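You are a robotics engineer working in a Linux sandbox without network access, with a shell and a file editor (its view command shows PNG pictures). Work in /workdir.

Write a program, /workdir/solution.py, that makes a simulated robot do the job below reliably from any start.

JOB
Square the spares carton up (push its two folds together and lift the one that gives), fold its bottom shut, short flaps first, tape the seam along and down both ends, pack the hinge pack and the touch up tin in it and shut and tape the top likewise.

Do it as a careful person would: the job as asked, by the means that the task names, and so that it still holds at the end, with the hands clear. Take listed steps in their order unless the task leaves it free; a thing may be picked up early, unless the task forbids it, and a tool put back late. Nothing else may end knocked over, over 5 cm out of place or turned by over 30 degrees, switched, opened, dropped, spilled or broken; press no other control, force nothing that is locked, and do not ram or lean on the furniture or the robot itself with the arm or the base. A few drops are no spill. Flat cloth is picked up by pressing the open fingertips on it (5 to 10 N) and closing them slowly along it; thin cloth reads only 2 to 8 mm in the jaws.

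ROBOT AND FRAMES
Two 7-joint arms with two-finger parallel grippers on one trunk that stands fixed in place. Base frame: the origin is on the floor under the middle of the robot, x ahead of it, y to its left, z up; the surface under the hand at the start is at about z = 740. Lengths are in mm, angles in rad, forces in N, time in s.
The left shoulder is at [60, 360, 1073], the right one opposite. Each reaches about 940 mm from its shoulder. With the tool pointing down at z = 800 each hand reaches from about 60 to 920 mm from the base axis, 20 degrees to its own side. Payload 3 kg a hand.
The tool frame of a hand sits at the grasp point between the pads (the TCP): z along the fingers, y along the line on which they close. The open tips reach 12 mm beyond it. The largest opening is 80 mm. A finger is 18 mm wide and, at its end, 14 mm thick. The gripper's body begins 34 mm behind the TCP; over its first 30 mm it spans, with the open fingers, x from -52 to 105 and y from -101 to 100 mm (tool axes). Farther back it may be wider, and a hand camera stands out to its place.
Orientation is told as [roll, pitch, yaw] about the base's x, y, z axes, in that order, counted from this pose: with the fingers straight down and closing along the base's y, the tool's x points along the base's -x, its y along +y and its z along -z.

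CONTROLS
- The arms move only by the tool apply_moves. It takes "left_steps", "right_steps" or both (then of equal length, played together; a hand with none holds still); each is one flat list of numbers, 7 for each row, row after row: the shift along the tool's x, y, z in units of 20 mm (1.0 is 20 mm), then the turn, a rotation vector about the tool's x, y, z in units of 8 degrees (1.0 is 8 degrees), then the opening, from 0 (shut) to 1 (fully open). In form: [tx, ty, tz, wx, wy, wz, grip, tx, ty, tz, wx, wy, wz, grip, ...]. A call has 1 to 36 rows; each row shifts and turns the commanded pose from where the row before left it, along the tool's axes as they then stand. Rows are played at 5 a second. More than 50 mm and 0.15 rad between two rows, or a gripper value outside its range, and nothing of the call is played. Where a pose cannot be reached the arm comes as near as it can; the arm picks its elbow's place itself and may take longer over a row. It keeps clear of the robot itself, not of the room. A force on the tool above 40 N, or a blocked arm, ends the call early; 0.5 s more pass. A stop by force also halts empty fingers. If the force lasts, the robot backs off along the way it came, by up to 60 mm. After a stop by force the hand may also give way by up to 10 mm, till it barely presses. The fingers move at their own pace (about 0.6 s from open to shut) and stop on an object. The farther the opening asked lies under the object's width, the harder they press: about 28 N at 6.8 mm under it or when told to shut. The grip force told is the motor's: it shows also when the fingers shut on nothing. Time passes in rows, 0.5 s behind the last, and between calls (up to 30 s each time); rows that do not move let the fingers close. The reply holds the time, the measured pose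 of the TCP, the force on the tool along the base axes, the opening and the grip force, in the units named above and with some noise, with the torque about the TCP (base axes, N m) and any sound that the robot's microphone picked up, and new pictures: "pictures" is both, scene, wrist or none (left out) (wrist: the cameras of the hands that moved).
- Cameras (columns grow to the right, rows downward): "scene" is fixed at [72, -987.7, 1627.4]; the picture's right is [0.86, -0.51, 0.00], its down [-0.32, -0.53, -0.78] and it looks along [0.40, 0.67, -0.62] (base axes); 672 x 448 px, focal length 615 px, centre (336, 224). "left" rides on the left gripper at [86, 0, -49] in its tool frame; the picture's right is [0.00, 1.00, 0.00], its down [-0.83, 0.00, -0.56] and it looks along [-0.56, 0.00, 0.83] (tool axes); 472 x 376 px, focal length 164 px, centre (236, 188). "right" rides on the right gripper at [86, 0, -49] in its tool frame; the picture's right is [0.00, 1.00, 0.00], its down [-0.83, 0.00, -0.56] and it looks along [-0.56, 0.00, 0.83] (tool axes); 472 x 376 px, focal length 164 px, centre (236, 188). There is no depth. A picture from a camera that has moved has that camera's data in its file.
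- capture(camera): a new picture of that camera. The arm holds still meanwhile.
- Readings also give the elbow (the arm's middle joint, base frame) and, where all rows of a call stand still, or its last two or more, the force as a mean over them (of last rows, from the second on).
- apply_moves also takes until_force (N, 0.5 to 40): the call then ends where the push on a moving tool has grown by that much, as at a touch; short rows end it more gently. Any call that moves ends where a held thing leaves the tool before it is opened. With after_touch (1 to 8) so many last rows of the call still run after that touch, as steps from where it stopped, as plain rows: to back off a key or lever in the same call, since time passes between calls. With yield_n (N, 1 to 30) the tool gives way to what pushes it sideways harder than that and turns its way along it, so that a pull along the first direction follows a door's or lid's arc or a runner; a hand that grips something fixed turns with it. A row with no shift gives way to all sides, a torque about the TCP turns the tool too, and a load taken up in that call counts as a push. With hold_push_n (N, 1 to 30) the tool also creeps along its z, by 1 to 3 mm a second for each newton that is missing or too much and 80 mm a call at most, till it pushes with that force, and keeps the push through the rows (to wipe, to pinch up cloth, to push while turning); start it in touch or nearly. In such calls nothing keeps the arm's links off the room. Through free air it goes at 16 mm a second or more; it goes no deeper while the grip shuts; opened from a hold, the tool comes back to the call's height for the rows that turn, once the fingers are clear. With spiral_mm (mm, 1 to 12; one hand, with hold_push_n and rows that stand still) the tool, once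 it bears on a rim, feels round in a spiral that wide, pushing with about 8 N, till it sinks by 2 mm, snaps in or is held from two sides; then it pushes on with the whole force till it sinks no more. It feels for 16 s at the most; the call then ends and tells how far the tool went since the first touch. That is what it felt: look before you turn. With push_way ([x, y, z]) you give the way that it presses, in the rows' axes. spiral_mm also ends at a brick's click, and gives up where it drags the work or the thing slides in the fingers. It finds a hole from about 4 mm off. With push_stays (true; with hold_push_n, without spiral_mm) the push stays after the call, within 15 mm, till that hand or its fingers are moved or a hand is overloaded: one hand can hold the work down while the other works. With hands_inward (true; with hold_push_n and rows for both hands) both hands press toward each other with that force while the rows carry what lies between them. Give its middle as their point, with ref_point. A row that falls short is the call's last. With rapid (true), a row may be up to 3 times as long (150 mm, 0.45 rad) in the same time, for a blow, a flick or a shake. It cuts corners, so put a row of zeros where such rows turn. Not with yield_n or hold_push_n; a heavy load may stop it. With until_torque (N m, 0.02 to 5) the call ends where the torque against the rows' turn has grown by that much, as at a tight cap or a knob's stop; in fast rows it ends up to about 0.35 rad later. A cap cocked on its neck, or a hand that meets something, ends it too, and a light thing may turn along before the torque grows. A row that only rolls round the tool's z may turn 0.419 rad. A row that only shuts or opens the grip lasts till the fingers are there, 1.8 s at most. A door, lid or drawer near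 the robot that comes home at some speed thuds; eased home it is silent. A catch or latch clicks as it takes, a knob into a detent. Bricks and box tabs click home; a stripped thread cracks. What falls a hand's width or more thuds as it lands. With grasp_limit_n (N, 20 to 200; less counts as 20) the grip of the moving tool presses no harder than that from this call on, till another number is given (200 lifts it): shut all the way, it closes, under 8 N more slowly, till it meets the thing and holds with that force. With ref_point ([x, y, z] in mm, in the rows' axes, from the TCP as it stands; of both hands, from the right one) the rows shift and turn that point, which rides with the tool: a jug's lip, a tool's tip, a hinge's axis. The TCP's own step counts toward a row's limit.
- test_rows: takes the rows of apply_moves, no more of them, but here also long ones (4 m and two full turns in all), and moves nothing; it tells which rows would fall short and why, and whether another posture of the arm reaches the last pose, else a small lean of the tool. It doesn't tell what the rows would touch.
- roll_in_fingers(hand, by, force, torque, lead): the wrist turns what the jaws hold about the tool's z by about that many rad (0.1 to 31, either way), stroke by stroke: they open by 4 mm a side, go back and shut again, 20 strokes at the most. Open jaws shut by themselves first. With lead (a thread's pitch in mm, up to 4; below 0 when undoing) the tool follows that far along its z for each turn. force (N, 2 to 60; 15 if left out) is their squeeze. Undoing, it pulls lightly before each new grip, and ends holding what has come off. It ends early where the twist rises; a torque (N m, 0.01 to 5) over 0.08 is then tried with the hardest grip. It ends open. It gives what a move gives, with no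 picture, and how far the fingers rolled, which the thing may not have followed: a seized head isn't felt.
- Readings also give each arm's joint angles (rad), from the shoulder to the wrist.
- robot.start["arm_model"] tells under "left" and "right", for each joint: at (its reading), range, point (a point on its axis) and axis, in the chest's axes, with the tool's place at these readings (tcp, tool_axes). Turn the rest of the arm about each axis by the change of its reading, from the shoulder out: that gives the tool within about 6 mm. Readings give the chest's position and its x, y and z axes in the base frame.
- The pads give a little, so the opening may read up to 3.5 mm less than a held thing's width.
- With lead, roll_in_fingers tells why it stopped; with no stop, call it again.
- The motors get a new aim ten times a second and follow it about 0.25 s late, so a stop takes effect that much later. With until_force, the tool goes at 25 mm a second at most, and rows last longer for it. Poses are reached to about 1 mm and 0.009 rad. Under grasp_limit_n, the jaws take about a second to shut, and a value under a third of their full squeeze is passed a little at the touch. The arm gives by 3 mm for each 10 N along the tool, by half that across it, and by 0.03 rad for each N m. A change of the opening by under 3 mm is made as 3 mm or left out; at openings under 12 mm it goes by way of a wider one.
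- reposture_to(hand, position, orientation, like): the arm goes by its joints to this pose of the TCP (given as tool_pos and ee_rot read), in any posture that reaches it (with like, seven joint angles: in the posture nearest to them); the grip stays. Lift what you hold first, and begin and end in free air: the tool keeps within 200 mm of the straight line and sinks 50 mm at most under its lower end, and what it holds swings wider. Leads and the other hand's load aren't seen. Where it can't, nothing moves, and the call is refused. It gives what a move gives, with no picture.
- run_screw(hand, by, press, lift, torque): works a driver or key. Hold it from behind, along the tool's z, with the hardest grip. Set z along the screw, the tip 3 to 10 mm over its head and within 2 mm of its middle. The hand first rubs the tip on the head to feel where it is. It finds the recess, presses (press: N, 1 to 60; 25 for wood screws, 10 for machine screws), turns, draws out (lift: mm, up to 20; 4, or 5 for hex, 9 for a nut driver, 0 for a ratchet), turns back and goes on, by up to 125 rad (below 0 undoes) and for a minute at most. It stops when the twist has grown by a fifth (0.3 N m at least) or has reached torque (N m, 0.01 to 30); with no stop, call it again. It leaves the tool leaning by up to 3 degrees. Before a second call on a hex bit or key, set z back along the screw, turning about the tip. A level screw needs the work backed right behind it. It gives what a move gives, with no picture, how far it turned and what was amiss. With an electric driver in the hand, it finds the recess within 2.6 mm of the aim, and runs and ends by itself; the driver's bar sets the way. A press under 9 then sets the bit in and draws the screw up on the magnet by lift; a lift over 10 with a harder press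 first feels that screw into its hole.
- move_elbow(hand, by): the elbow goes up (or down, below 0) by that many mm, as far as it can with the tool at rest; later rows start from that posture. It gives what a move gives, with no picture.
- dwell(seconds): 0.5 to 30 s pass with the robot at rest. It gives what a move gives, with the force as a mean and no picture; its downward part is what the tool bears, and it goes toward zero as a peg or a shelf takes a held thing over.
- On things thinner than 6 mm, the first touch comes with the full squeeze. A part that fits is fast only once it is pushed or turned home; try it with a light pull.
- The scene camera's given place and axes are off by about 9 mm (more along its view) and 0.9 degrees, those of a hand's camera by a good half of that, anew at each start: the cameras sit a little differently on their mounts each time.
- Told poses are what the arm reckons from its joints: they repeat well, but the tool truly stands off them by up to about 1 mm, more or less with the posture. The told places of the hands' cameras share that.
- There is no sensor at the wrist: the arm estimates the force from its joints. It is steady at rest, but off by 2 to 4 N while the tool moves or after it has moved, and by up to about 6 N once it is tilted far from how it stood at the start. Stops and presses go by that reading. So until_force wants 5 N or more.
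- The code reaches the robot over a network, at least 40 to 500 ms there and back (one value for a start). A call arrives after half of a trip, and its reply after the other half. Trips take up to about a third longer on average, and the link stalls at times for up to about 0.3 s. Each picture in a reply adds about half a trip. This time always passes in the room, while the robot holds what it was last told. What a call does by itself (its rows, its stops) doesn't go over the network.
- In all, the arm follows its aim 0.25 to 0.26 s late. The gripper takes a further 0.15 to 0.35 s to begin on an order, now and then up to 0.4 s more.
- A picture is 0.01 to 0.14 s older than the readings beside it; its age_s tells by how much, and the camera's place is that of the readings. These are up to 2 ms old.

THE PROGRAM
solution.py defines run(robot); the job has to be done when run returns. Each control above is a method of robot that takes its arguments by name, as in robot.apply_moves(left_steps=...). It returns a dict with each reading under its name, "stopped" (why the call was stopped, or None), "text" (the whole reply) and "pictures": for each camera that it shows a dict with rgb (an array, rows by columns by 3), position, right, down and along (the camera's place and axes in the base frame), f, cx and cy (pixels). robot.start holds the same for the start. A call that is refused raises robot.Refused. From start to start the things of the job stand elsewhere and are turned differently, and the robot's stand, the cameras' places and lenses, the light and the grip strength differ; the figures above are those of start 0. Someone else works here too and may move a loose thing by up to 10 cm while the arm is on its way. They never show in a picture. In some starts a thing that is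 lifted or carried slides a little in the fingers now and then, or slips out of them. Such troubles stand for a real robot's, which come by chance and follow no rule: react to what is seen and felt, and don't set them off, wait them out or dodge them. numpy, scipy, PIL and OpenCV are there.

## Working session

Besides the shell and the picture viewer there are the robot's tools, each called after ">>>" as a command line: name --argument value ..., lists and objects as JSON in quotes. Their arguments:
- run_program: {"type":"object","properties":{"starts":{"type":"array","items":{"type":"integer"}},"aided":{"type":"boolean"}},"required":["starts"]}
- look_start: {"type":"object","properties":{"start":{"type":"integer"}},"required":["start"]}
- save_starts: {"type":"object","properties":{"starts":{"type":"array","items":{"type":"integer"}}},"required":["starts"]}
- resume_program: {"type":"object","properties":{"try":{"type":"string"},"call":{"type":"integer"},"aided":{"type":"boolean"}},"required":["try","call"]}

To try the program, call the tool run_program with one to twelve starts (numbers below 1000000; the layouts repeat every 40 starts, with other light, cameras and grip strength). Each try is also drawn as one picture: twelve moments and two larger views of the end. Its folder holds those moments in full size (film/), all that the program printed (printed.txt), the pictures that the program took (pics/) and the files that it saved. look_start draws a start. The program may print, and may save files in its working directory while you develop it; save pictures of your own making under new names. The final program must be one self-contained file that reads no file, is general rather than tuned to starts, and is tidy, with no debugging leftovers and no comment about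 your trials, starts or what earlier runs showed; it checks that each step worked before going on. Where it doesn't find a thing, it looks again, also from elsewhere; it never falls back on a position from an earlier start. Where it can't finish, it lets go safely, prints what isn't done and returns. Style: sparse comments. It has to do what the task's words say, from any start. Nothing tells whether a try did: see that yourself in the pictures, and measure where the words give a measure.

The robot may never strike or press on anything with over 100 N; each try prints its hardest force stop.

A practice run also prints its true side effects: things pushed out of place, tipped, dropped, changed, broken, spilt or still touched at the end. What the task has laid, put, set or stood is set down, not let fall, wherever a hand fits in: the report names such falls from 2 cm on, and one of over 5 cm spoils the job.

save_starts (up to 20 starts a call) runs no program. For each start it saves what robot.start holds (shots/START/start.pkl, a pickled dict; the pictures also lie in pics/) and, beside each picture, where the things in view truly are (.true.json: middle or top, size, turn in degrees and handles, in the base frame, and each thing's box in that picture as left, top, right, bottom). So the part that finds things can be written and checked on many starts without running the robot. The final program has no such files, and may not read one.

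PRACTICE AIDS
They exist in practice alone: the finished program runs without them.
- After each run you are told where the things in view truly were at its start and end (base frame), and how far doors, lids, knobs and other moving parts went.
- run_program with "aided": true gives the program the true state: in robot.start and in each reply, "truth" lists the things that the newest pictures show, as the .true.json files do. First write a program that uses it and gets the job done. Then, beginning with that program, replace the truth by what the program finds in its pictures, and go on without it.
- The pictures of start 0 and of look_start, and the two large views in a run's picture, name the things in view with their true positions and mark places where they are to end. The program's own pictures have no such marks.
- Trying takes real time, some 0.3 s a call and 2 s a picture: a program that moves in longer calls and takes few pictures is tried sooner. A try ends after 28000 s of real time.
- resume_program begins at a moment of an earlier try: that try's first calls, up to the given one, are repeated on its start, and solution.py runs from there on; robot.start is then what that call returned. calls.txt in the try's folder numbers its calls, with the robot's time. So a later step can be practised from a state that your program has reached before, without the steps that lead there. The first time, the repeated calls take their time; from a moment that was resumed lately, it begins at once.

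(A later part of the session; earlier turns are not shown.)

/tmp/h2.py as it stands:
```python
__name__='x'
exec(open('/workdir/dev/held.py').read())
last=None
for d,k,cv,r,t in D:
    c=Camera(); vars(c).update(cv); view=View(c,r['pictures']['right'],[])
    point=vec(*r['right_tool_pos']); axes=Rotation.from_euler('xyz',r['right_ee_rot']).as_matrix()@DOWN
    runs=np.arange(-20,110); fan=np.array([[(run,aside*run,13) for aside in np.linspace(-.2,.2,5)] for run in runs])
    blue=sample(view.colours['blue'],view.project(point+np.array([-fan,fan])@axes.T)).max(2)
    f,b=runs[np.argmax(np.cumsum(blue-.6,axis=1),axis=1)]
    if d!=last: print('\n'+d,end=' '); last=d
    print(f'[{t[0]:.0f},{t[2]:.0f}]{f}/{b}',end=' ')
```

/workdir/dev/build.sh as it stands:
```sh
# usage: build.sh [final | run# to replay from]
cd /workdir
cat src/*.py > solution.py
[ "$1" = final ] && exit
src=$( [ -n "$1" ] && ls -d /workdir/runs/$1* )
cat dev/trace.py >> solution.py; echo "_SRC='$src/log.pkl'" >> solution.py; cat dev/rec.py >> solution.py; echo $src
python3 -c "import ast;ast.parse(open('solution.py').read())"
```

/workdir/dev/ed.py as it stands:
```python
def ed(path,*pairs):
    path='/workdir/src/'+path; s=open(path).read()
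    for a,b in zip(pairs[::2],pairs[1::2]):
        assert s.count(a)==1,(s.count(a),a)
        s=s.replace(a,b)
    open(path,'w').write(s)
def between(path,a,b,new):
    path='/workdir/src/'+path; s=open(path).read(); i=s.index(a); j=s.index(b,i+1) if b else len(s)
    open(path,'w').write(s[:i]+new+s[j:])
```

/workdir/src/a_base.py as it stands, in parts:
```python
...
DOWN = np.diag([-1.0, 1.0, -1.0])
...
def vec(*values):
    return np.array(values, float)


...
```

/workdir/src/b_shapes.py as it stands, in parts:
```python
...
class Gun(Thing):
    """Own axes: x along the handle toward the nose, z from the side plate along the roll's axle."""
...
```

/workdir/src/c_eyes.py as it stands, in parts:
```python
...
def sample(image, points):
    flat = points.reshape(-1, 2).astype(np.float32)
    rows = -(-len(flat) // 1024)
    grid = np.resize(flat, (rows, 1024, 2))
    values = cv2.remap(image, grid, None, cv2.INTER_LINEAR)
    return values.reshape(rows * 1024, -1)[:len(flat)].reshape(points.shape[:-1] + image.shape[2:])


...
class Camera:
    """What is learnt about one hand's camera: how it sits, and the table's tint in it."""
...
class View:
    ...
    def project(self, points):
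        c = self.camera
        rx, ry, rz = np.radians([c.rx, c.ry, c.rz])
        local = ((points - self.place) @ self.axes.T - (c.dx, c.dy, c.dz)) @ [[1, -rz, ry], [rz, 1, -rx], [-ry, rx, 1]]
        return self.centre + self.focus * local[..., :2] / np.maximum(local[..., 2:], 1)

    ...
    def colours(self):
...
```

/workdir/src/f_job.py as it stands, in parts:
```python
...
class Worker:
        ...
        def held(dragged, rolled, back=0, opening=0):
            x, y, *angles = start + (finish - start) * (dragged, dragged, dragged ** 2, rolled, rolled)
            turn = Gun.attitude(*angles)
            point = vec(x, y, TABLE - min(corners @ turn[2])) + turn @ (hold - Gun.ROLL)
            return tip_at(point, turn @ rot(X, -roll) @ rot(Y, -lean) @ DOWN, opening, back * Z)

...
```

```bash
cd /workdir && grep -n "def sample" -A14 src/c_eyes.py; grep -n "class View" -A60 src/c_eyes.py; python3 /tmp/h2.py
```

```text
6:def sample(image, points):
7-    flat = points.reshape(-1, 2).astype(np.float32)
8-    rows = -(-len(flat) // 1024)
9-    grid = np.resize(flat, (rows, 1024, 2))
10-    values = cv2.remap(image, grid, None, cv2.INTER_LINEAR)
11-    return values.reshape(rows * 1024, -1)[:len(flat)].reshape(points.shape[:-1] + image.shape[2:])
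12-
13-
14-def chroma(rgb):
15-    logs = np.log(cv2.GaussianBlur(rgb, (0, 0), 0.8) + 6)
16-    return logs[..., 0] - logs[..., 1], logs[..., 1] - logs[..., 2]
17-
18-
19-def fill(image, points, value):
20-    hull = cv2.convexHull(np.round(np.clip(points, -4000, 4000) * 16).astype(np.int32))
34:class View:
35-    def __init__(self, camera, picture, hand_solids):
36-        self.camera, self.rgb = camera, picture["rgb"].astype(np.float32)
37-        self.place = vec(*picture["position"])
38-        self.axes = np.array([picture["right"], picture["down"], picture["along"]])
39-        self.focus, self.centre = picture["f"], vec(picture["cx"], picture["cy"]) - 0.5
40-        self.clear = np.zeros(self.rgb.shape[:2], np.float32)
41-        self.clear[2:-2, 2:-2] = 1
42-        for corners in hand_solids:
43-            fill(self.clear, self.project(corners), 0)
44-
45-    def project(self, points):
46-        c = self.camera
47-        rx, ry, rz = np.radians([c.rx, c.ry, c.rz])
48-        local = ((points - self.place) @ self.axes.T - (c.dx, c.dy, c.dz)) @ [[1, -rz, ry], [rz, 1, -rx], [-ry, rx, 1]]
49-        return self.centre + self.focus * local[..., :2] / np.maximum(local[..., 2:], 1)
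50-
51-    @functools.cached_property
52-    def colours(self):
53-        a, b = (channel - tint for channel, tint in zip(chroma(self.rgb), self.camera.tint))
54-        yellowish = ramp(b - a, 0.0, 0.12) * ramp(b, 0.15, 0.28)
55-        a = np.where(self.rgb[..., 0] > 245, np.maximum(a, 0.35 * ramp(b, 0, 0.08)), a)
56-        warm = ramp(a, 0.12, 0.26)
57-        yellow = warm * yellowish
58-        purple = warm * ramp(b, -0.12, -0.24)
59-        table = ramp(np.hypot(a, 0.6 * b), 0.13, 0.06)
60-        card = warm * ramp(b, 0.0, 0.08) * ramp(b - a, 0.2, 0.08)
61-        blue = ramp(b, -0.14, -0.28) * ramp(a, 0.25, 0.1)
62-        glare = warm * ramp(self.rgb[..., 0], 190, 230)
63-        colours = {"table": table, "card": card, "blue": blue, "pack": np.maximum(yellow, purple),
64-                   "orange": np.maximum(ramp(a, 0.2, 0.4) * ramp(b, 0.12, 0.28), glare),
65-                   "tin": (1 - table) * ramp(a, 0.34, 0.26) * ramp(b, 0.1, 0.02) * ramp(b, -0.35, -0.25)}
66-        return {name: share.astype(np.float32) for name, share in colours.items()}
67-
68-    def outline(self, solids):
69-        """Points on the outline: (corner, next corner, fraction, outward normal, part) of each."""
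70-        pixels = [self.project(corners) for _, corners in solids]
71-        starts = np.cumsum([0] + [len(p) for p in pixels])
72-        rings = [start + cv2.convexHull(p.astype(np.float32), returnPoints=False)[:, 0]
73-                 for start, p in zip(starts, pixels)]
74-        pixels = np.concatenate(pixels)
75-        first, second = np.concatenate(rings), np.concatenate([np.roll(ring, -1) for ring in rings])
76-        part = np.repeat(np.arange(len(rings)), [len(ring) for ring in rings])
77-        run = pixels[second] - pixels[first]
78-        length = np.linalg.norm(run, axis=1) + 1e-9
79-        normal = np.c_[run[:, 1], -run[:, 0]] / length[:, None]
80-        way = np.r_[0, np.cumsum(np.minimum(length, 400))]
81-        edge, fraction = np.divmod(np.interp(np.arange(1, way[-1], 3), way, np.arange(len(way))), 1)
82-        edge = edge.astype(int)
83-        outside = pixels[first[edge]] + fraction[:, None] * run[edge] + 0.3 * normal[edge]
84-        keep = np.ones(len(edge), bool)
85-        colour = np.array([str(name) for name, _ in solids])
86-        hides = (colour[part[edge], None] == colour) | (colour == "None")
87-        for probe in (outside, outside + 2.5 * normal[edge]):
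88-            beyond = probe @ normal.T - (normal * pixels[first]).sum(1)
89-            within = np.maximum.reduceat(beyond, np.searchsorted(part, np.arange(len(rings))), axis=1) < 0
90-            keep &= ~(within & hides).any(1)
91-        keep &= (colour[part[edge]] != "None") & (sample(self.clear, outside) > 0.99)
92-        edge = edge[keep]
93-        return first[edge], second[edge], fraction[keep, None], normal[edge], colour[part[edge]]
94-

/065_start10 [-2,-2]5/57 [-2,-1]9/57 [-4,-2]53/54 
/065_start15 [-2,-1]8/59 [-2,-1]5/59 [-2,-1]73/60 [58,-1]17/104 [57,-0]12/103 [56,0]6/104 [57,0]14/104 [30,0]9/91 [12,-0]2/72 [8,0]62/69 [58,-0]12/103 [57,-0]9/104 [57,-0]14/104 
/065_start21 [-26,-2]18/33 [-26,-2]18/33 [-26,-1]91/33 
s/065_start3 [-24,-0]14/37 [-24,-0]-2/35 [-23,0]76/36 [56,7]-2/94 [56,7]-2/93 [56,6]2/92 
/065_start30 [19,-0]15/78 [19,-0]15/78 [17,-1]43/76 [59,0]16/108 [58,-0]-3/108 [58,-1]20/108 [-26,7]13/41 [-26,7]13/41 [-26,7]66/41 [59,-1]19/108 [57,-2]-1/109 [57,-1]23/109 
/065_start40 [-25,3]5/31 [-25,3]5/31 [-25,3]50/29 
/066_start12 [60,0]13/102 [60,0]12/102 [60,-1]9/102 [60,-0]12/102 
/066_start28 [-7,4]-6/53 [-12,4]-4/47 [-15,3]59/47 
/066_start32 [59,-2]11/94 [58,0]16/93 [57,-2]2/93 [58,-1]18/93 
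/066_start40 [9,0]16/68 [9,0]17/68 [9,-0]75/66 [60,1]15/101 [56,1]3/101 [55,-4]20/100 
067_start201 [62,-1]15/97 [61,-1]15/96 [62,-1]16/95 [-66,5]51/8 [-59,4]68/14 [-60,20]42/15 [61,-1]17/96 [60,-1]18/95 [60,-1]20/95 
067_start202 [59,0]11/87 [59,0]11/87 [60,1]11/88 [61,-0]8/87 [61,-0]8/87 [61,0]9/88 [60,-1]14/87 [60,-1]14/87 [60,-1]13/88 [59,-0]13/87 [59,-0]13/87 [59,-1]13/88 
067_start203 [60,1]18/109 [58,1]5/109 [58,1]19/109 [59,-0]19/109 [58,-0]16/109 [58,0]20/109 
067_start204 [60,-1]17/105 [59,-1]-1/105 [59,-1]19/104 [61,-1]15/105 [59,-0]16/105 [58,-0]19/104 
067_start205 [59,-0]16/101 [58,1]0/101 [58,-1]19/101 [59,-1]19/101 [57,-1]24/101 [57,-1]29/101 
067_start206 [61,-2]18/98 [54,-2]10/97 [53,-5]25/97 [61,-1]17/98 [53,-1]20/97 [52,-5]25/97 
067_start207 [58,0]13/102 [57,-0]-4/101 [58,0]19/100 [60,0]10/102 [56,-2]5/101 [56,-1]20/101 
067_start208 [59,-1]17/105 [59,-1]14/105 [59,-1]18/106 [60,-0]15/104 [59,-1]1/105 [59,-1]19/106 
067_start209 [58,-2]19/108 [55,-2]20/108 [56,-2]23/108 [59,-3]19/108 [55,-3]24/108 [56,-3]27/107 
067_start211 [61,-0]8/105 [61,-0]5/105 [61,-0]10/105 [61,-0]7/106 [59,-1]9/105 [60,-0]11/105 
067_start212 [60,-1]10/109 [60,-0]8/109 [59,-1]13/109 [59,-1]11/108 [59,-1]13/109 [59,-1]13/109 
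067_start213 [59,-1]18/102 [58,-1]0/101 [58,-0]20/101 [60,-1]16/102 [56,-1]16/102 [56,-0]22/101 
```

```bash
cd /workdir && cat > /tmp/h3.py <<'E'
__name__='x'
exec(open('/workdir/dev/held.py').read())
last=None
for d,k,cv,r,t in D:
    c=Camera(); vars(c).update(cv); view=View(c,r['pictures']['right'],[])
    point=vec(*r['right_tool_pos']); axes=Rotation.from_euler('xyz',r['right_ee_rot']).as_matrix()@DOWN
    runs=np.arange(-20,110); fan=np.array([[(run,aside*run,13) for aside in np.linspace(-.2,.2,5)] for run in runs])
    px=view.project(point+fan@axes.T)
    sight=runs[px[...,1].min(1)>0].max()
    b=runs[np.argmax(np.cumsum(sample(view.colours['blue'],px).max(1)-.6))]
    if d!=last: print('\n'+d,end=' '); last=d
    print(f'[{t[0]:.0f}]{b}/{sight}'+('*' if runs[0]<b<sight-8 else ''),end=' ')
E
python3 /tmp/h3.py
```

```text
/065_start10 [-2]57/105* [-2]57/105* [-4]54/106* 
/065_start15 [-2]59/103* [-2]59/103* [-2]60/104* [58]104/104 [57]103/103 [56]104/104 [57]104/104 [30]91/103* [12]72/103* [8]69/104* [58]103/103 [57]104/104 [57]104/104 
/065_start21 [-26]33/102* [-26]33/102* [-26]33/103* 
s/065_start3 [-24]37/93* [-24]35/92* [-23]36/92* [56]94/93 [56]93/92 [56]92/91 
/065_start30 [19]78/108* [19]78/108* [17]76/109* [59]108/108 [58]108/108 [58]108/108 [-26]41/108* [-26]41/108* [-26]41/108* [59]108/108 [57]109/109 [57]109/108 
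/065_start40 [-25]31/101* [-25]31/101* [-25]29/100* 
/066_start12 [60]102/102 [60]102/102 [60]102/102 [60]102/101 
/066_start28 [-7]53/103* [-12]47/103* [-15]47/103* 
/066_start32 [59]94/93 [58]93/93 [57]93/93 [58]93/93 
/066_start40 [9]68/101* [9]68/101* [9]66/100* [60]101/101 [56]101/100 [55]100/99 
067_start201 [62]97/97 [61]96/95 [62]95/94 [-66]8/96* [-59]14/96* [-60]15/95* [61]96/96 [60]95/95 [60]95/95 
067_start202 [59]87/87 [59]87/87 [60]88/88 [61]87/87 [61]87/87 [61]88/88 [60]87/87 [60]87/87 [60]88/88 [59]87/87 [59]87/87 [59]88/87 
067_start203 [60]109/109 [58]109/109 [58]109/109 [59]109/109 [58]109/109 [58]109/109 
067_start204 [60]105/105 [59]105/105 [59]104/104 [61]105/105 [59]105/105 [58]104/104 
067_start205 [59]101/101 [58]101/101 [58]101/100 [59]101/101 [57]101/101 [57]101/100 
067_start206 [61]98/98 [54]97/97 [53]97/97 [61]98/98 [53]97/97 [52]97/97 
067_start207 [58]102/102 [57]101/101 [58]100/100 [60]102/102 [56]101/101 [56]101/100 
067_start208 [59]105/104 [59]105/105 [59]106/105 [60]104/104 [59]105/105 [59]106/106 
067_start209 [58]108/108 [55]108/108 [56]108/107 [59]108/108 [55]108/108 [56]107/107 
067_start211 [61]105/105 [61]105/105 [61]105/105 [61]106/105 [59]105/105 [60]105/105 
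067_start212 [60]109/108 [60]109/108 [59]109/108 [59]108/108 [59]109/108 [59]109/108 
067_start213 [59]102/101 [58]101/101 [58]101/101 [60]102/101 [56]102/102 [56]101/101 
```

```bash
cd /workdir && python3 - <<'E'
exec(open('dev/ed.py').read())
between('f_job.py','        fan = np.array([[(back, aside * back, 13)','    def put_gun_back','''        backs = np.arange(-20, 110)
        fan = np.array([[(back, aside * back, 13) for aside in np.linspace(-0.2, 0.2, 5)] for back in backs])
        pixels = view.project(point + fan @ axes.T)
        in_sight = backs[pixels[..., 1].min(1) > 0]
        butt = backs[np.argmax(np.cumsum(sample(view.colours["blue"], pixels).max(1) - 0.6))]
        slid = in_sight[0] < butt < in_sight[-1] - 8
        if slid:
            self.gun_grasp[0] = Gun.BUTT + butt
        return slid

''')
E
sed -n '/def gun_has_slid/,/def gun_lies_ready/p' src/f_job.py; sed -n 424,450p src/f_job.py; sh dev/build.sh; N=2 python3 dev/mock.py
```

```text
    def gun_has_slid(self):
        """The handle's butt shows in the hand's camera only once the gun has slid far forward in the fingers."""
        view, = self.views(right=self.arms.aim["right"])
        point, axes = self.arms.pose("right")
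        backs = np.arange(-20, 110)
        fan = np.array([[(back, aside * back, 13) for aside in np.linspace(-0.2, 0.2, 5)] for back in backs])
        pixels = view.project(point + fan @ axes.T)
        in_sight = backs[pixels[..., 1].min(1) > 0]
        butt = backs[np.argmax(np.cumsum(sample(view.colours["blue"], pixels).max(1) - 0.6))]
        slid = in_sight[0] < butt < in_sight[-1] - 8
        if slid:
            self.gun_grasp[0] = Gun.BUTT + butt
        return slid

    def put_gun_back(self, gun):
        arms, home = self.arms, self.gun_home
        arms.move(right=[self.gun_carried(home)], step=25)
        self.gun_has_slid()
        arms.move(right=[self.gun_raised(home, 1, 25)], step=25)
        arms.move(right=[self.gun_raised(home, share, 1) for share in np.linspace(1, 0, 15) ** 1.5], step=10)
        arms.grip("right", 0.6)
        arms.shift(right=70 * Z, step=25)
        vars(gun).update(vars(home))
        self.hover_over_gun()
        if np.linalg.norm(gun.at(100) - home.at(100)) < 30 and abs(wrap(gun.yaw - home.yaw)) < 18:
            self.gun_home = None
        arms.move(right=[self.resting("right")])

    def gun_lies_ready(self):

    def tape(self, end):
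        arms, carton = self.arms, self.carton
        try:
            self.draw_tape(self.stuck[end])
        except Trouble as trouble:
            if not arms.holding("right"):
                raise
            print(f"The tape was not run to its end: {trouble}.")
        finally:
            if len(self.stuck[end]) >= len(FAR_END + SEAM + NEAR_END) - 1 and NEAR_END[-1] in self.stuck[end]:
                vars(carton).update({end + "_short": 90, end + "_long": 90, "long_skew": 0})
                carton.taped += (end,)
        self.gun_has_slid()
        point, axes = arms.pose("right")
        roller = point + axes @ DOWN @ (Gun.ROLLER - self.gun_grasp)
        arms.shift(right=(self.rim()[0][2] + 85 - roller[2]) * Z, step=15)
        arms.shift(left=70 * Z, step=10)
        arms.shift(right=vec(460 - arms.aim["right"][0][0], -300, 0))
        self.put_gun_back(self.gun)

    def draw_tape(self, stuck):
        """Runs the tape up the far end, along the seam and down the near end, while the left hand holds the flaps."""
        arms = self.arms
        top, yaw = self.rim()[0] + 5.75 * Z, wrap(self.carton.yaw, 180)
        missed = []

Traceback (most recent call last):
  File "/workdir/dev/mock.py", line 42, in <module>
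    for d in D: L=load(d)[:6]; print(d[-11:],*go(L,0))
                                              ~~^^^^^
  File "/workdir/dev/mock.py", line 39, in go
    with contextlib.redirect_stdout(o): run(m)
                                        ~~~^^^
  File "/workdir/src/f_job.py", line 740, in run
    job.do()
    ~~~~~~^^
  File "/workdir/src/f_job.py", line 717, in do
    step(*what)
    ~~~~^^^^^^^
  File "/workdir/src/f_job.py", line 437, in tape
    self.gun_has_slid()
    ~~~~~~~~~~~~~~~~~^^
  File "/workdir/src/f_job.py", line 190, in gun_has_slid
    slid = in_sight[0] < butt < in_sight[-1] - 8
           ~~~~~~~~^^^
IndexError: index 0 is out of bounds for axis 0 with size 0
```

```bash
cd /workdir && cat dev/mock.py; cat src/d_arms.py
```

```text
# smoke test: python3 dev/mock.py [run dirs glob] ; kinematic mock with injected stops
exec(open('/workdir/dev/t.py').read())
import random,io,os
real_locate=locate; real_fit=fit
class Mock:
    class Refused(Exception): pass
    def __init__(s,L,p):
        s.L=[r for n,r,kw in L]; s.start=s.L[0]; s.n=0; s.p=p; s.job=None; s.worst=collections.defaultdict(int)
        s.P={h:[vec(*s.start[h+'_tool_pos']),Rotation.from_euler('xyz',s.start[h+'_ee_rot']).as_matrix()@DOWN,1] for h in HANDS}; s.w={h:80 for h in HANDS}; s.f={h:0 for h in HANDS}
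    def apply_moves(s,pictures='none',**kw):
        s.n+=1; f=sys._getframe(); names={}
        while f: names[f.f_code.co_name]=f; f=f.f_back
        hs=[h for h in HANDS if h+'_steps' in kw]; assert hs and len({len(kw[h+'_steps']) for h in hs})==1
        N=len(kw[hs[0]+'_steps'])//7; assert 1<=N<=36; stop=None
        if s.n>5 and random.random()<s.p:
            N=random.randint(1,N); stop=f'stopped in row {N} ({hs[0]} hand): '+random.choice(['the held thing left the tool','the force on the tool passed its limit'])
        for h in hs:
            for r in np.reshape(kw[h+'_steps'],(-1,7))[:N]:
                assert np.linalg.norm(r[:3])*20<=50 and np.radians(np.linalg.norm(r[3:6])*8)<=.15 and 0<=r[6]<=1,r
                p,R,o=s.P[h]; s.P[h]=[p+R@r[:3]*20,R@Rotation.from_rotvec(r[3:6]*8,degrees=True).as_matrix(),r[6]]
                p,R,_=s.P[h]; w=p-210*R[:,2]-SHOULDERS[h]; a=w@R[:,2]; d=np.hypot(a,np.sqrt(max(0,w@w-a*a))-88)
                k=[n for n in names if hasattr(Job,n) or n=="run"][0]; s.worst[k]=max(s.worst[k],round(d))
                if r[6]>0: s.w[h],s.f[h]=80*r[6],0
                elif o>0: s.w[h],s.f[h]=(22 if h=='right' else names['pick'].f_locals['thing'].size()[0] if 'pick' in names else 3.4),20
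        if stop and 'left the' in stop: s.f[hs[0]]=0
        if s.n<=5: return s.L[s.n]
        r=dict(stopped=stop,text='heard: rip, snap\n'+(stop or ''),pictures={h:s.L[1]['pictures'][h] for h in hs} if pictures!='none' else {})
        for h in HANDS:
            r.update({h+'_tool_pos':s.P[h][0],h+'_ee_rot':Rotation.from_matrix(s.P[h][1]@DOWN).as_euler('xyz'),h+'_gripper_width':s.w[h],h+'_grasp_force':s.f[h],h+'_wrist_force':[0,10*s.n*(h=='left'),0],h+'_joint angles':[0,0,random.random()*.7,0,0,0,0]})
        s.last=r; return r
    def reposture_to(s,**kw): return s.last
import warnings; warnings.simplefilter('ignore')
def go(L,p):
    global locate,fit
    m=Mock(L,p)
    locate=lambda t,v,g=(),**o: real_locate(t,v,g,**o) if m.n<=5 else (.9 if random.random()>3*p else .1)
    fit=lambda *a: real_fit(*a) if m.n<=5 else [.9]
    o=io.StringIO()
    with contextlib.redirect_stdout(o): run(m)
    return m.n,{k:v for k,v in m.worst.items() if v>int(os.environ.get("W",700))},o.getvalue().strip().split('\n')[-1][:70]
D=[d for a in sys.argv[1:] or ['049_start15'] for d in sorted(glob.glob('/workdir/runs/'+a+'*'))]
for d in D: L=load(d)[:6]; print(d[-11:],*go(L,0))
for k in range(int(os.environ.get("N",4))): random.seed(k); print(*go(L,.02)[::2])
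# ---------------------------------------------------------------- moving

SHOULDERS = {"left": vec(60, 360, 1073), "right": vec(60, -360, 1073)}
REACH, WRIST = 780, 210
ELBOW_UP = [0.3, 0.1, 0.0, 2.0, 0.0, 1.1, -1.2]


def pointing_down(yaw):
    return rot(Z, yaw) @ DOWN


def inward(tilt):
    """A hand on the +y side, its fingers leaning from straight down toward -y, its camera on the outside."""
    return rot(X, -tilt) @ pointing_down(-90)


def tip_at(point, axes, opening, tip=(0, 0, 0)):
    """The waypoint that brings tip, given in the tool's frame, to point."""
    return point - axes @ vec(*tip), axes, opening


def placed(origin, yaw, waypoint):
    point, axes, opening = waypoint
    return origin + rot(Z, yaw) @ point, rot(Z, yaw) @ axes, opening


def from_shoulder(hand, point):
    outward = (point - SHOULDERS[hand]) * (1, 1, 0)
    return np.linalg.norm(outward), outward / np.linalg.norm(outward)


def within_reach(hand, point):
    """The nearest point that a hand which points down gets to."""
    distance, outward = from_shoulder(hand, point)
    return point - outward * max(0, distance - REACH)


def leaning_out(hand, point, axes):
    """Leans the fingers outward as far as it takes to reach the point, mostly about the line on which they close."""
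    distance, outward = from_shoulder(hand, point)
    lean = np.interp(distance - REACH, (5, 46, 75, 96, 110), (0, 10, 20, 30, 40))
    hinge = axes.T @ np.cross(outward, Z)
    favoured = hinge * (1, 4, 0)
    return axes @ Rotation.from_rotvec(lean * favoured / (hinge @ favoured), degrees=True).as_matrix()


class Arms:
    """Moves the hands through waypoints, each a position, the tool's axes and an opening."""

    def __init__(self, robot):
        self.robot, self.reply = robot, robot.start
        self.aim = {hand: (*self.pose(hand), 1.0) for hand in HANDS}
        self.heard, self.trail = [], []

    def pose(self, hand):
        axes = Rotation.from_euler("xyz", self.reply[hand + "_ee_rot"]).as_matrix() @ DOWN
        return vec(*self.reply[hand + "_tool_pos"]), axes

    def force(self, hand):
        return vec(*self.reply[hand + "_wrist_force"])

    def width(self, hand):
        return self.reply[hand + "_gripper_width"]

    def holding(self, hand):
        return self.aim[hand][2] == 0 and self.width(hand) > 1.2 and self.reply[hand + "_grasp_force"] > 5

    def solids(self, hand):
        point, axes = self.pose(hand)
        half = self.width(hand) / 2
        finger = np.r_[block((-12, 12), (half - 5, half + 18), [15]), block((-14, 14), (half + 8, half + 50), [-34])]
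        body = block((-30, 26), (-101, 101), (-80, -31))
        return [corners @ axes.T + point for corners in (finger, finger * (1, -1, 1), body)]

    def rows(self, paths, step, turn):
        aim = dict(self.aim)
        for waypoints in zip(*paths.values()):
            goals = dict(zip(paths, waypoints))
            shift = {hand: goals[hand][0] - aim[hand][0] for hand in goals}
            spin = {hand: Rotation.from_matrix(aim[hand][1].T @ goals[hand][1]).as_rotvec() for hand in goals}
            count = int(max(max(np.linalg.norm(shift[hand]) / step, np.degrees(np.linalg.norm(spin[hand])) / turn)
                            for hand in goals) - 1e-6) + 1
            for _ in range(count):
                row = {}
                for hand, (_, _, opening) in goals.items():
                    point, axes, _ = aim[hand]
                    row[hand] = [*(axes.T @ shift[hand] / count / 20), *(np.degrees(spin[hand]) / count / 8), opening]
                    turned = axes @ Rotation.from_rotvec(spin[hand] / count).as_matrix()
                    aim[hand] = point + shift[hand] / count, turned, opening
                yield row, dict(aim)

    def settle(self, hands):
        self.aim = {**self.aim, **{hand: (*self.pose(hand), self.aim[hand][2]) for hand in hands}}

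    def move(self, left=None, right=None, step=40.0, turn=7.5, slack=12.0, pictures="none", **options):
        """Returns False if it ended at a touch that was asked for. A pose may be missed by slack."""
        paths = {hand: path for hand, path in zip(HANDS, (left, right)) if path}
        rows, restarts = list(self.rows(paths, step, turn)), 0
        while rows:
            steps = {hand + "_steps": [float(value) for row, _ in rows[:36] for value in row[hand]] for hand in paths}
            self.reply = self.robot.apply_moves(**steps, **options, pictures="none" if rows[36:] else pictures)
            text, stop = self.reply["text"], self.reply["stopped"] or ""
            self.heard += re.findall(r"\w+", " ".join(re.findall(r"heard: (.*)", text)))
            ended = [int(row) for row in re.findall(r"(?:stopped in|out of reach.*?) rows? (\d+)", text)]
            played = min(len(rows), 36, *ended)
            self.trail += [self.aim] + [aim for _, aim in rows[:played - 1]]
            self.aim, rows = rows[played - 1][1], rows[played:]
            short = max(np.linalg.norm(self.pose(hand)[0] - self.aim[hand][0]) for hand in paths)
            if stop or ended:
                ahead = [aim for _, aim in rows]
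                ahead = [self.aim] + ahead if stop else ahead[restarts:] or ahead[-1:]
                restarts += 1
                self.settle(HANDS if "force" in stop else [hand for hand in paths if stop or hand + " hand" in text])
                rows = list(self.rows({hand: [aim[hand] for aim in ahead] for hand in paths}, 40, 7.5))
            if any(self.aim[hand][2] == 0 and not self.holding(hand) for hand in HANDS):
                raise Trouble("the hand is empty")
            if "as much as was asked" in stop:
                return False
            if stop and "left the tool" not in stop:
                raise Blocked(stop)
            if restarts > 8 or (ended and not stop and short > slack):
                raise Blocked("a pose is out of reach")
        return True

    def retrace(self):
        """Goes back the way the hands came, which also undoes a grasp."""
        self.move(**{hand: [aim[hand] for aim in self.trail[::-1]] for hand in HANDS}, slack=np.inf)

    def back_off(self, hands):
        """Lets go, draws the fingers back along their length and lifts the hands."""
        paths = {}
        for hand in hands:
            point, axes, opening = self.aim[hand]
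            behind = point - 60 * axes[:, 2] * (point[2] < TABLE + 270)
            above = behind + Z * np.clip(TABLE + 300 - behind[2], 0, 200)
            paths[hand] = [(place, axes, opening or 0.85) for place in (point, point, point, point, behind, above)]
        self.move(**paths, step=15, slack=np.inf)

    def raise_elbow(self, hand):
        """The elbow drifts sideways over long paths, till joints come to their ends."""
        now = self.reply
        if abs(now[hand + "_joint angles"][2]) > 0.6:
            with contextlib.suppress(self.robot.Refused):
                self.reply = self.robot.reposture_to(hand=hand, position=list(now[hand + "_tool_pos"]),
                                                     orientation=list(now[hand + "_ee_rot"]), like=ELBOW_UP)
                self.settle([hand])

    def look_from(self, **waypoints):
        self.move(**{hand: [waypoint] * 2 for hand, waypoint in waypoints.items()}, slack=np.inf, pictures="wrist")
        self.settle(waypoints)
        return {hand: self.reply["pictures"][hand] for hand in waypoints}

    def shift(self, step=40.0, **moves):
        shifts = {hand: moves.pop(hand) for hand in HANDS if hand in moves}
        paths = {hand: [(self.aim[hand][0] + by, *self.aim[hand][1:])] for hand, by in shifts.items()}
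        return self.move(step=step, **paths, **moves)

    def grip(self, hand, opening, **options):
        self.move(**{hand: [(*self.aim[hand][:2], opening)]}, **options)
        if opening:
            self.trail.clear()

    def opposed(self, origin, yaw, path, **options):
        """The left hand follows path about origin, the right hand the same path half a turn round."""
        return self.move(left=[placed(origin, yaw, waypoint) for waypoint in path],
                         right=[placed(origin, yaw + 180, waypoint) for waypoint in path], **options)
```

```bash
cd /workdir && python3 - <<'E'
exec(open('dev/ed.py').read())
ed('f_job.py','        in_sight = backs[pixels[..., 1].min(1) > 0]\n','        picture_edge = backs[pixels[..., 1].min(1) > 0].max(initial=0)\n',
 'slid = in_sight[0] < butt < in_sight[-1] - 8','slid = backs[0] < butt < picture_edge - 8')
E
N=2 python3 dev/mock.py; sh dev/build.sh final; cp solution.py keep/v068.py; python3 -m pyflakes solution.py 2>&1 | head; wc -l solution.py
```

```text
049_start15 289 {'views': 711, 'pick': 711, 'set_aside': 706, 'turn_seam_ahead': 712} The carton is packed, and shut and taped at both ends.
365 Stopped, as the step 'retrieve gun' does not work. Still to do: shut a
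197 Stopped, as the step 'retrieve gun' does not work. Still to do: shut a
python3.13: No module named pyflakes
1443 solution.py
```

```bash
cd /workdir && cmp solution.py keep/v068.py
```

```text
(no output)
```

>>> run_program --starts '[160,161,162,163,164,165,166,167,168,169,170,171]'

```text
start 160: the program ran to its end; ended at 732 s after 302 calls; force stops 0; side effects: none; picture: runs/068_start160/film.png
truly, at the start (base frame, mm): spares carton middle [704.0, -206.0, 742.0], turned -100.0 degrees; hinge pack middle [542.0, 132.0, 760.0], turned 125.0 degrees; spares carton inside top [663.0, -199.0, 813.0], turned -100.0 degrees; touch up tin middle [648.0, 19.0, 769.0], turned -95.0 degrees; spares carton back bottom flap middle [597.0, -329.0, 751.0], turned to 0.0 degrees (shut 90.0, open 0.0); circuit breaker middle [635.0, 325.0, 778.0], turned -90.0 degrees; circuit breaker middle [635.0, 375.0, 778.0], turned -90.0 degrees; thumb screw middle [535.0, 410.0, 758.0], turned -90.0 degrees; spares carton front bottom flap middle [622.0, -192.0, 742.0], turned to 0.0 degrees (shut 90.0, open 0.0); spares carton back wall middle [680.0, -344.0, 751.0], turned to 178.0 degrees (shut 90.0, open 0.0); spares carton left bottom flap middle [631.0, -163.0, 748.0], turned to 0.0 degrees (shut 90.0, open 0.0); fault current switch middle [635.0, 440.0, 778.0], turned -90.0 degrees; circuit breaker middle [765.0, 340.0, 778.0], turned -90.0 degrees; spares carton left wall middle [710.0, -177.0, 748.0], turned to 2.0 degrees (shut 90.0, open 0.0); circuit breaker middle [765.0, 390.0, 778.0], turned -90.0 degrees; spares carton back top flap middle [762.0, -359.0, 751.0], turned to 0.0 degrees (shut 90.0, open 0.0)
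truly, at the end (base frame, mm): spares carton middle [595.0, 44.0, 790.0], turned 1.0 degrees; spares carton back top flap middle [596.0, -64.0, 838.0], turned to 90.3 degrees (shut 90.0, open 0.0); spares carton front top flap middle [595.0, 8.0, 838.0], turned to 90.3 degrees (shut 90.0, open 0.0); spares carton left top flap middle [530.0, -29.0, 834.0], turned to 89.9 degrees (shut 90.0, open 0.0); spares carton right top flap middle [662.0, -27.0, 834.0], turned to 89.9 degrees (shut 90.0, open 0.0); spares carton back wall middle [597.0, -100.0, 790.0], turned to 90.2 degrees (shut 90.0, open 0.0); spares carton left wall middle [494.0, -29.0, 790.0], turned to 89.8 degrees (shut 90.0, open 0.0); circuit breaker middle [635.0, 325.0, 778.0], turned -90.0 degrees; circuit breaker middle [635.0, 375.0, 778.0], turned -90.0 degrees; circuit breaker middle [765.0, 340.0, 778.0], turned -90.0 degrees; thumb screw middle [535.0, 410.0, 758.0], turned -90.0 degrees; circuit breaker middle [765.0, 390.0, 778.0], turned -90.0 degrees; fault current switch middle [635.0, 440.0, 778.0], turned -90.0 degrees; spares carton leaflet middle [989.0, -221.0, 873.0], turned -95.0 degrees
truly, parts that move: spares carton back bottom flap turns from 90 (shut) to 0 (open) degrees: 0 at the start, 0 to 90.3 on the way, 90 at the end; spares carton front bottom flap turns from 90 (shut) to 0 (open) degrees: 0 at the start, 0 to 90.2 on the way, 90 at the end; spares carton back wall turns from 90 (shut) to 0 (open) degrees: 178 at the start, 78.7 to 178 on the way, 90.2 at the end; spares carton left bottom flap turns from 90 (shut) to 0 (open) degrees: 0 at the start, 0 to 93.8 on the way, 89.7 at the end; spares carton left wall turns from 90 (shut) to 0 (open) degrees: 2 at the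 start, 2 to 101.3 on the way, 89.8 at the end; spares carton back top flap turns from 90 (shut) to 0 (open) degrees: 0 at the start, -66.6 to 90.3 on the way, 90.3 at the end; spares carton left top flap turns from 90 (shut) to 0 (open) degrees: 0 at the start, -0.7 to 93.2 on the way, 89.9 at the end; spares carton front top flap turns from 90 (shut) to 0 (open) degrees: 0 at the start, -66.7 to 90.3 on the way, 90.3 at the end
The carton is packed, and shut and taped at both ends.

start 161: the program ran to its end; ended at 687 s after 296 calls; force stops 0; side effects: none; picture: runs/068_start161/film.png
truly, at the start (base frame, mm): spares carton middle [651.0, -21.0, 742.0], turned -89.0 degrees; hinge pack middle [796.0, 145.0, 760.0], turned 98.0 degrees; spares carton inside top [609.0, -22.0, 813.0], turned -89.0 degrees; touch up tin middle [677.0, 226.0, 769.0], turned -126.0 degrees; spares carton back wall middle [654.0, -161.0, 751.0], turned to 178.0 degrees (shut 90.0, open 0.0); spares carton right wall middle [654.0, -192.0, 744.0], turned to 2.0 degrees (shut 90.0, open 0.0); spares carton right bottom flap middle [574.0, -193.0, 744.0], turned to -0.0 degrees (shut 90.0, open 0.0); spares carton back bottom flap middle [570.0, -163.0, 751.0], turned to 0.0 degrees (shut 90.0, open 0.0); spares carton right top flap middle [734.0, -190.0, 744.0], turned to -0.0 degrees (shut 90.0, open 0.0); spares carton back top flap middle [737.0, -160.0, 751.0], turned to 0.0 degrees (shut 90.0, open 0.0); circuit breaker middle [685.0, 475.0, 778.0], turned -90.0 degrees; circuit breaker middle [685.0, 525.0, 778.0], turned -90.0 degrees; spares carton front bottom flap middle [567.0, -23.0, 742.0], turned to 0.0 degrees (shut 90.0, open 0.0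); thumb screw middle [585.0, 560.0, 758.0], turned -90.0 degrees; blue tape gun middle [782.0, -417.0, 769.0], turned 9.0 degrees; spares carton left wall middle [651.0, 9.0, 748.0], turned to 2.0 degrees (shut 90.0, open 0.0)
truly, at the end (base frame, mm): spares carton middle [593.0, 46.0, 790.0], turned 1.0 degrees; spares carton back top flap middle [595.0, -62.0, 838.0], turned to 90.3 degrees (shut 90.0, open 0.0); spares carton front top flap middle [594.0, 11.0, 838.0], turned to 90.3 degrees (shut 90.0, open 0.0); spares carton left top flap middle [528.0, -26.0, 834.0], turned to 90.0 degrees (shut 90.0, open 0.0); spares carton right top flap middle [661.0, -25.0, 834.0], turned to 90.0 degrees (shut 90.0, open 0.0); spares carton back wall middle [596.0, -97.0, 790.0], turned to 90.3 degrees (shut 90.0, open 0.0); spares carton left wall middle [493.0, -27.0, 790.0], turned to 89.7 degrees (shut 90.0, open 0.0); spares carton right wall middle [696.0, -24.0, 790.0], turned to 89.7 degrees (shut 90.0, open 0.0); blue tape gun middle [792.0, -419.0, 769.0], turned 10.0 degrees; spares carton leaflet middle [982.0, -101.0, 873.0], turned -87.0 degrees
truly, parts that move: spares carton back wall turns from 90 (shut) to 0 (open) degrees: 178 at the start, 75.4 to 178 on the way, 90.3 at the end; spares carton right wall turns from 90 (shut) to 0 (open) degrees: 2 at the start, 2 to 104.6 on the way, 89.7 at the end; spares carton right bottom flap turns from 90 (shut) to 0 (open) degrees: -0 at the start, -0 to 93.6 on the way, 89.7 at the end; spares carton back bottom flap turns from 90 (shut) to 0 (open) degrees: 0 at the start, 0 to 90.3 on the way, 90 at the end; spares carton right top flap turns from 90 (shut) to 0 (open) degrees: -0 at the start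, -0.8 to 92.2 on the way, 90 at the end; spares carton back top flap turns from 90 (shut) to 0 (open) degrees: 0 at the start, -66.7 to 90.3 on the way, 90.3 at the end; spares carton front bottom flap turns from 90 (shut) to 0 (open) degrees: 0 at the start, 0 to 90.3 on the way, 90 at the end; spares carton left wall turns from 90 (shut) to 0 (open) degrees: 2 at the start, 2 to 104.6 on the way, 89.7 at the end
The carton is packed, and shut and taped at both ends.

start 162: the program ran to its end; ended at 710 s after 303 calls; force stops 0; side effects: none; picture: runs/068_start162/film.png
truly, at the start (base frame, mm): spares carton middle [646.0, -10.0, 742.0], turned -95.0 degrees; hinge pack middle [657.0, 223.0, 760.0], turned -174.0 degrees; spares carton inside top [604.0, -7.0, 813.0], turned -95.0 degrees; touch up tin middle [865.0, 252.0, 769.0], turned -124.0 degrees; circuit breaker middle [685.0, 475.0, 778.0], turned -90.0 degrees; spares carton back bottom flap middle [550.0, -142.0, 751.0], turned to 0.0 degrees (shut 90.0, open 0.0); spares carton back wall middle [634.0, -150.0, 751.0], turned to 178.0 degrees (shut 90.0, open 0.0); spares carton right bottom flap middle [551.0, -173.0, 744.0], turned to -0.0 degrees (shut 90.0, open 0.0); spares carton right wall middle [631.0, -180.0, 744.0], turned to 2.0 degrees (shut 90.0, open 0.0); circuit breaker middle [685.0, 525.0, 778.0], turned -90.0 degrees; spares carton left bottom flap middle [569.0, 27.0, 748.0], turned to 0.0 degrees (shut 90.0, open 0.0); thumb screw middle [585.0, 560.0, 758.0], turned -90.0 degrees; spares carton back top flap middle [717.0, -157.0, 751.0], turned to 0.0 degrees (shut 90.0, open 0.0); spares carton right top flap middle [711.0, -187.0, 744.0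], turned to -0.0 degrees (shut 90.0, open 0.0); spares carton left wall middle [649.0, 20.0, 748.0], turned to 2.0 degrees (shut 90.0, open 0.0); blue tape gun middle [720.0, -330.0, 769.0], turned 15.0 degrees
truly, at the end (base frame, mm): spares carton middle [595.0, 65.0, 790.0], turned 1.0 degrees; spares carton back top flap middle [597.0, -43.0, 838.0], turned to 90.3 degrees (shut 90.0, open 0.0); spares carton front top flap middle [595.0, 29.0, 838.0], turned to 90.3 degrees (shut 90.0, open 0.0); spares carton left top flap middle [530.0, -8.0, 834.0], turned to 90.0 degrees (shut 90.0, open 0.0); spares carton right top flap middle [662.0, -6.0, 834.0], turned to 90.0 degrees (shut 90.0, open 0.0); spares carton back wall middle [597.0, -79.0, 790.0], turned to 90.2 degrees (shut 90.0, open 0.0); spares carton left wall middle [494.0, -8.0, 790.0], turned to 89.8 degrees (shut 90.0, open 0.0); spares carton right wall middle [698.0, -6.0, 790.0], turned to 89.8 degrees (shut 90.0, open 0.0); blue tape gun middle [722.0, -330.0, 769.0], turned 15.0 degrees; circuit breaker middle [685.0, 475.0, 778.0], turned -90.0 degrees
truly, parts that move: spares carton back bottom flap turns from 90 (shut) to 0 (open) degrees: 0 at the start, 0 to 90.3 on the way, 90 at the end; spares carton back wall turns from 90 (shut) to 0 (open) degrees: 178 at the start, 77 to 178 on the way, 90.2 at the end; spares carton right bottom flap turns from 90 (shut) to 0 (open) degrees: -0 at the start, -0 to 94.1 on the way, 89.7 at the end; spares carton right wall turns from 90 (shut) to 0 (open) degrees: 2 at the start, 2 to 103 on the way, 89.8 at the end; spares carton left bottom flap turns from 90 (shut) to 0 (open) degrees: 0 at the start, 0 to 94.1 on the way, 89.7 at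 the end; spares carton back top flap turns from 90 (shut) to 0 (open) degrees: 0 at the start, -67 to 90.3 on the way, 90.3 at the end; spares carton right top flap turns from 90 (shut) to 0 (open) degrees: -0 at the start, -0 to 93.1 on the way, 90 at the end; spares carton left wall turns from 90 (shut) to 0 (open) degrees: 2 at the start, 2 to 103 on the way, 89.8 at the end
The carton is packed, and shut and taped at both ends.

start 163: the program ran to its end; ended at 691 s after 290 calls; force stops 0; side effects: none; picture: runs/068_start163/film.png
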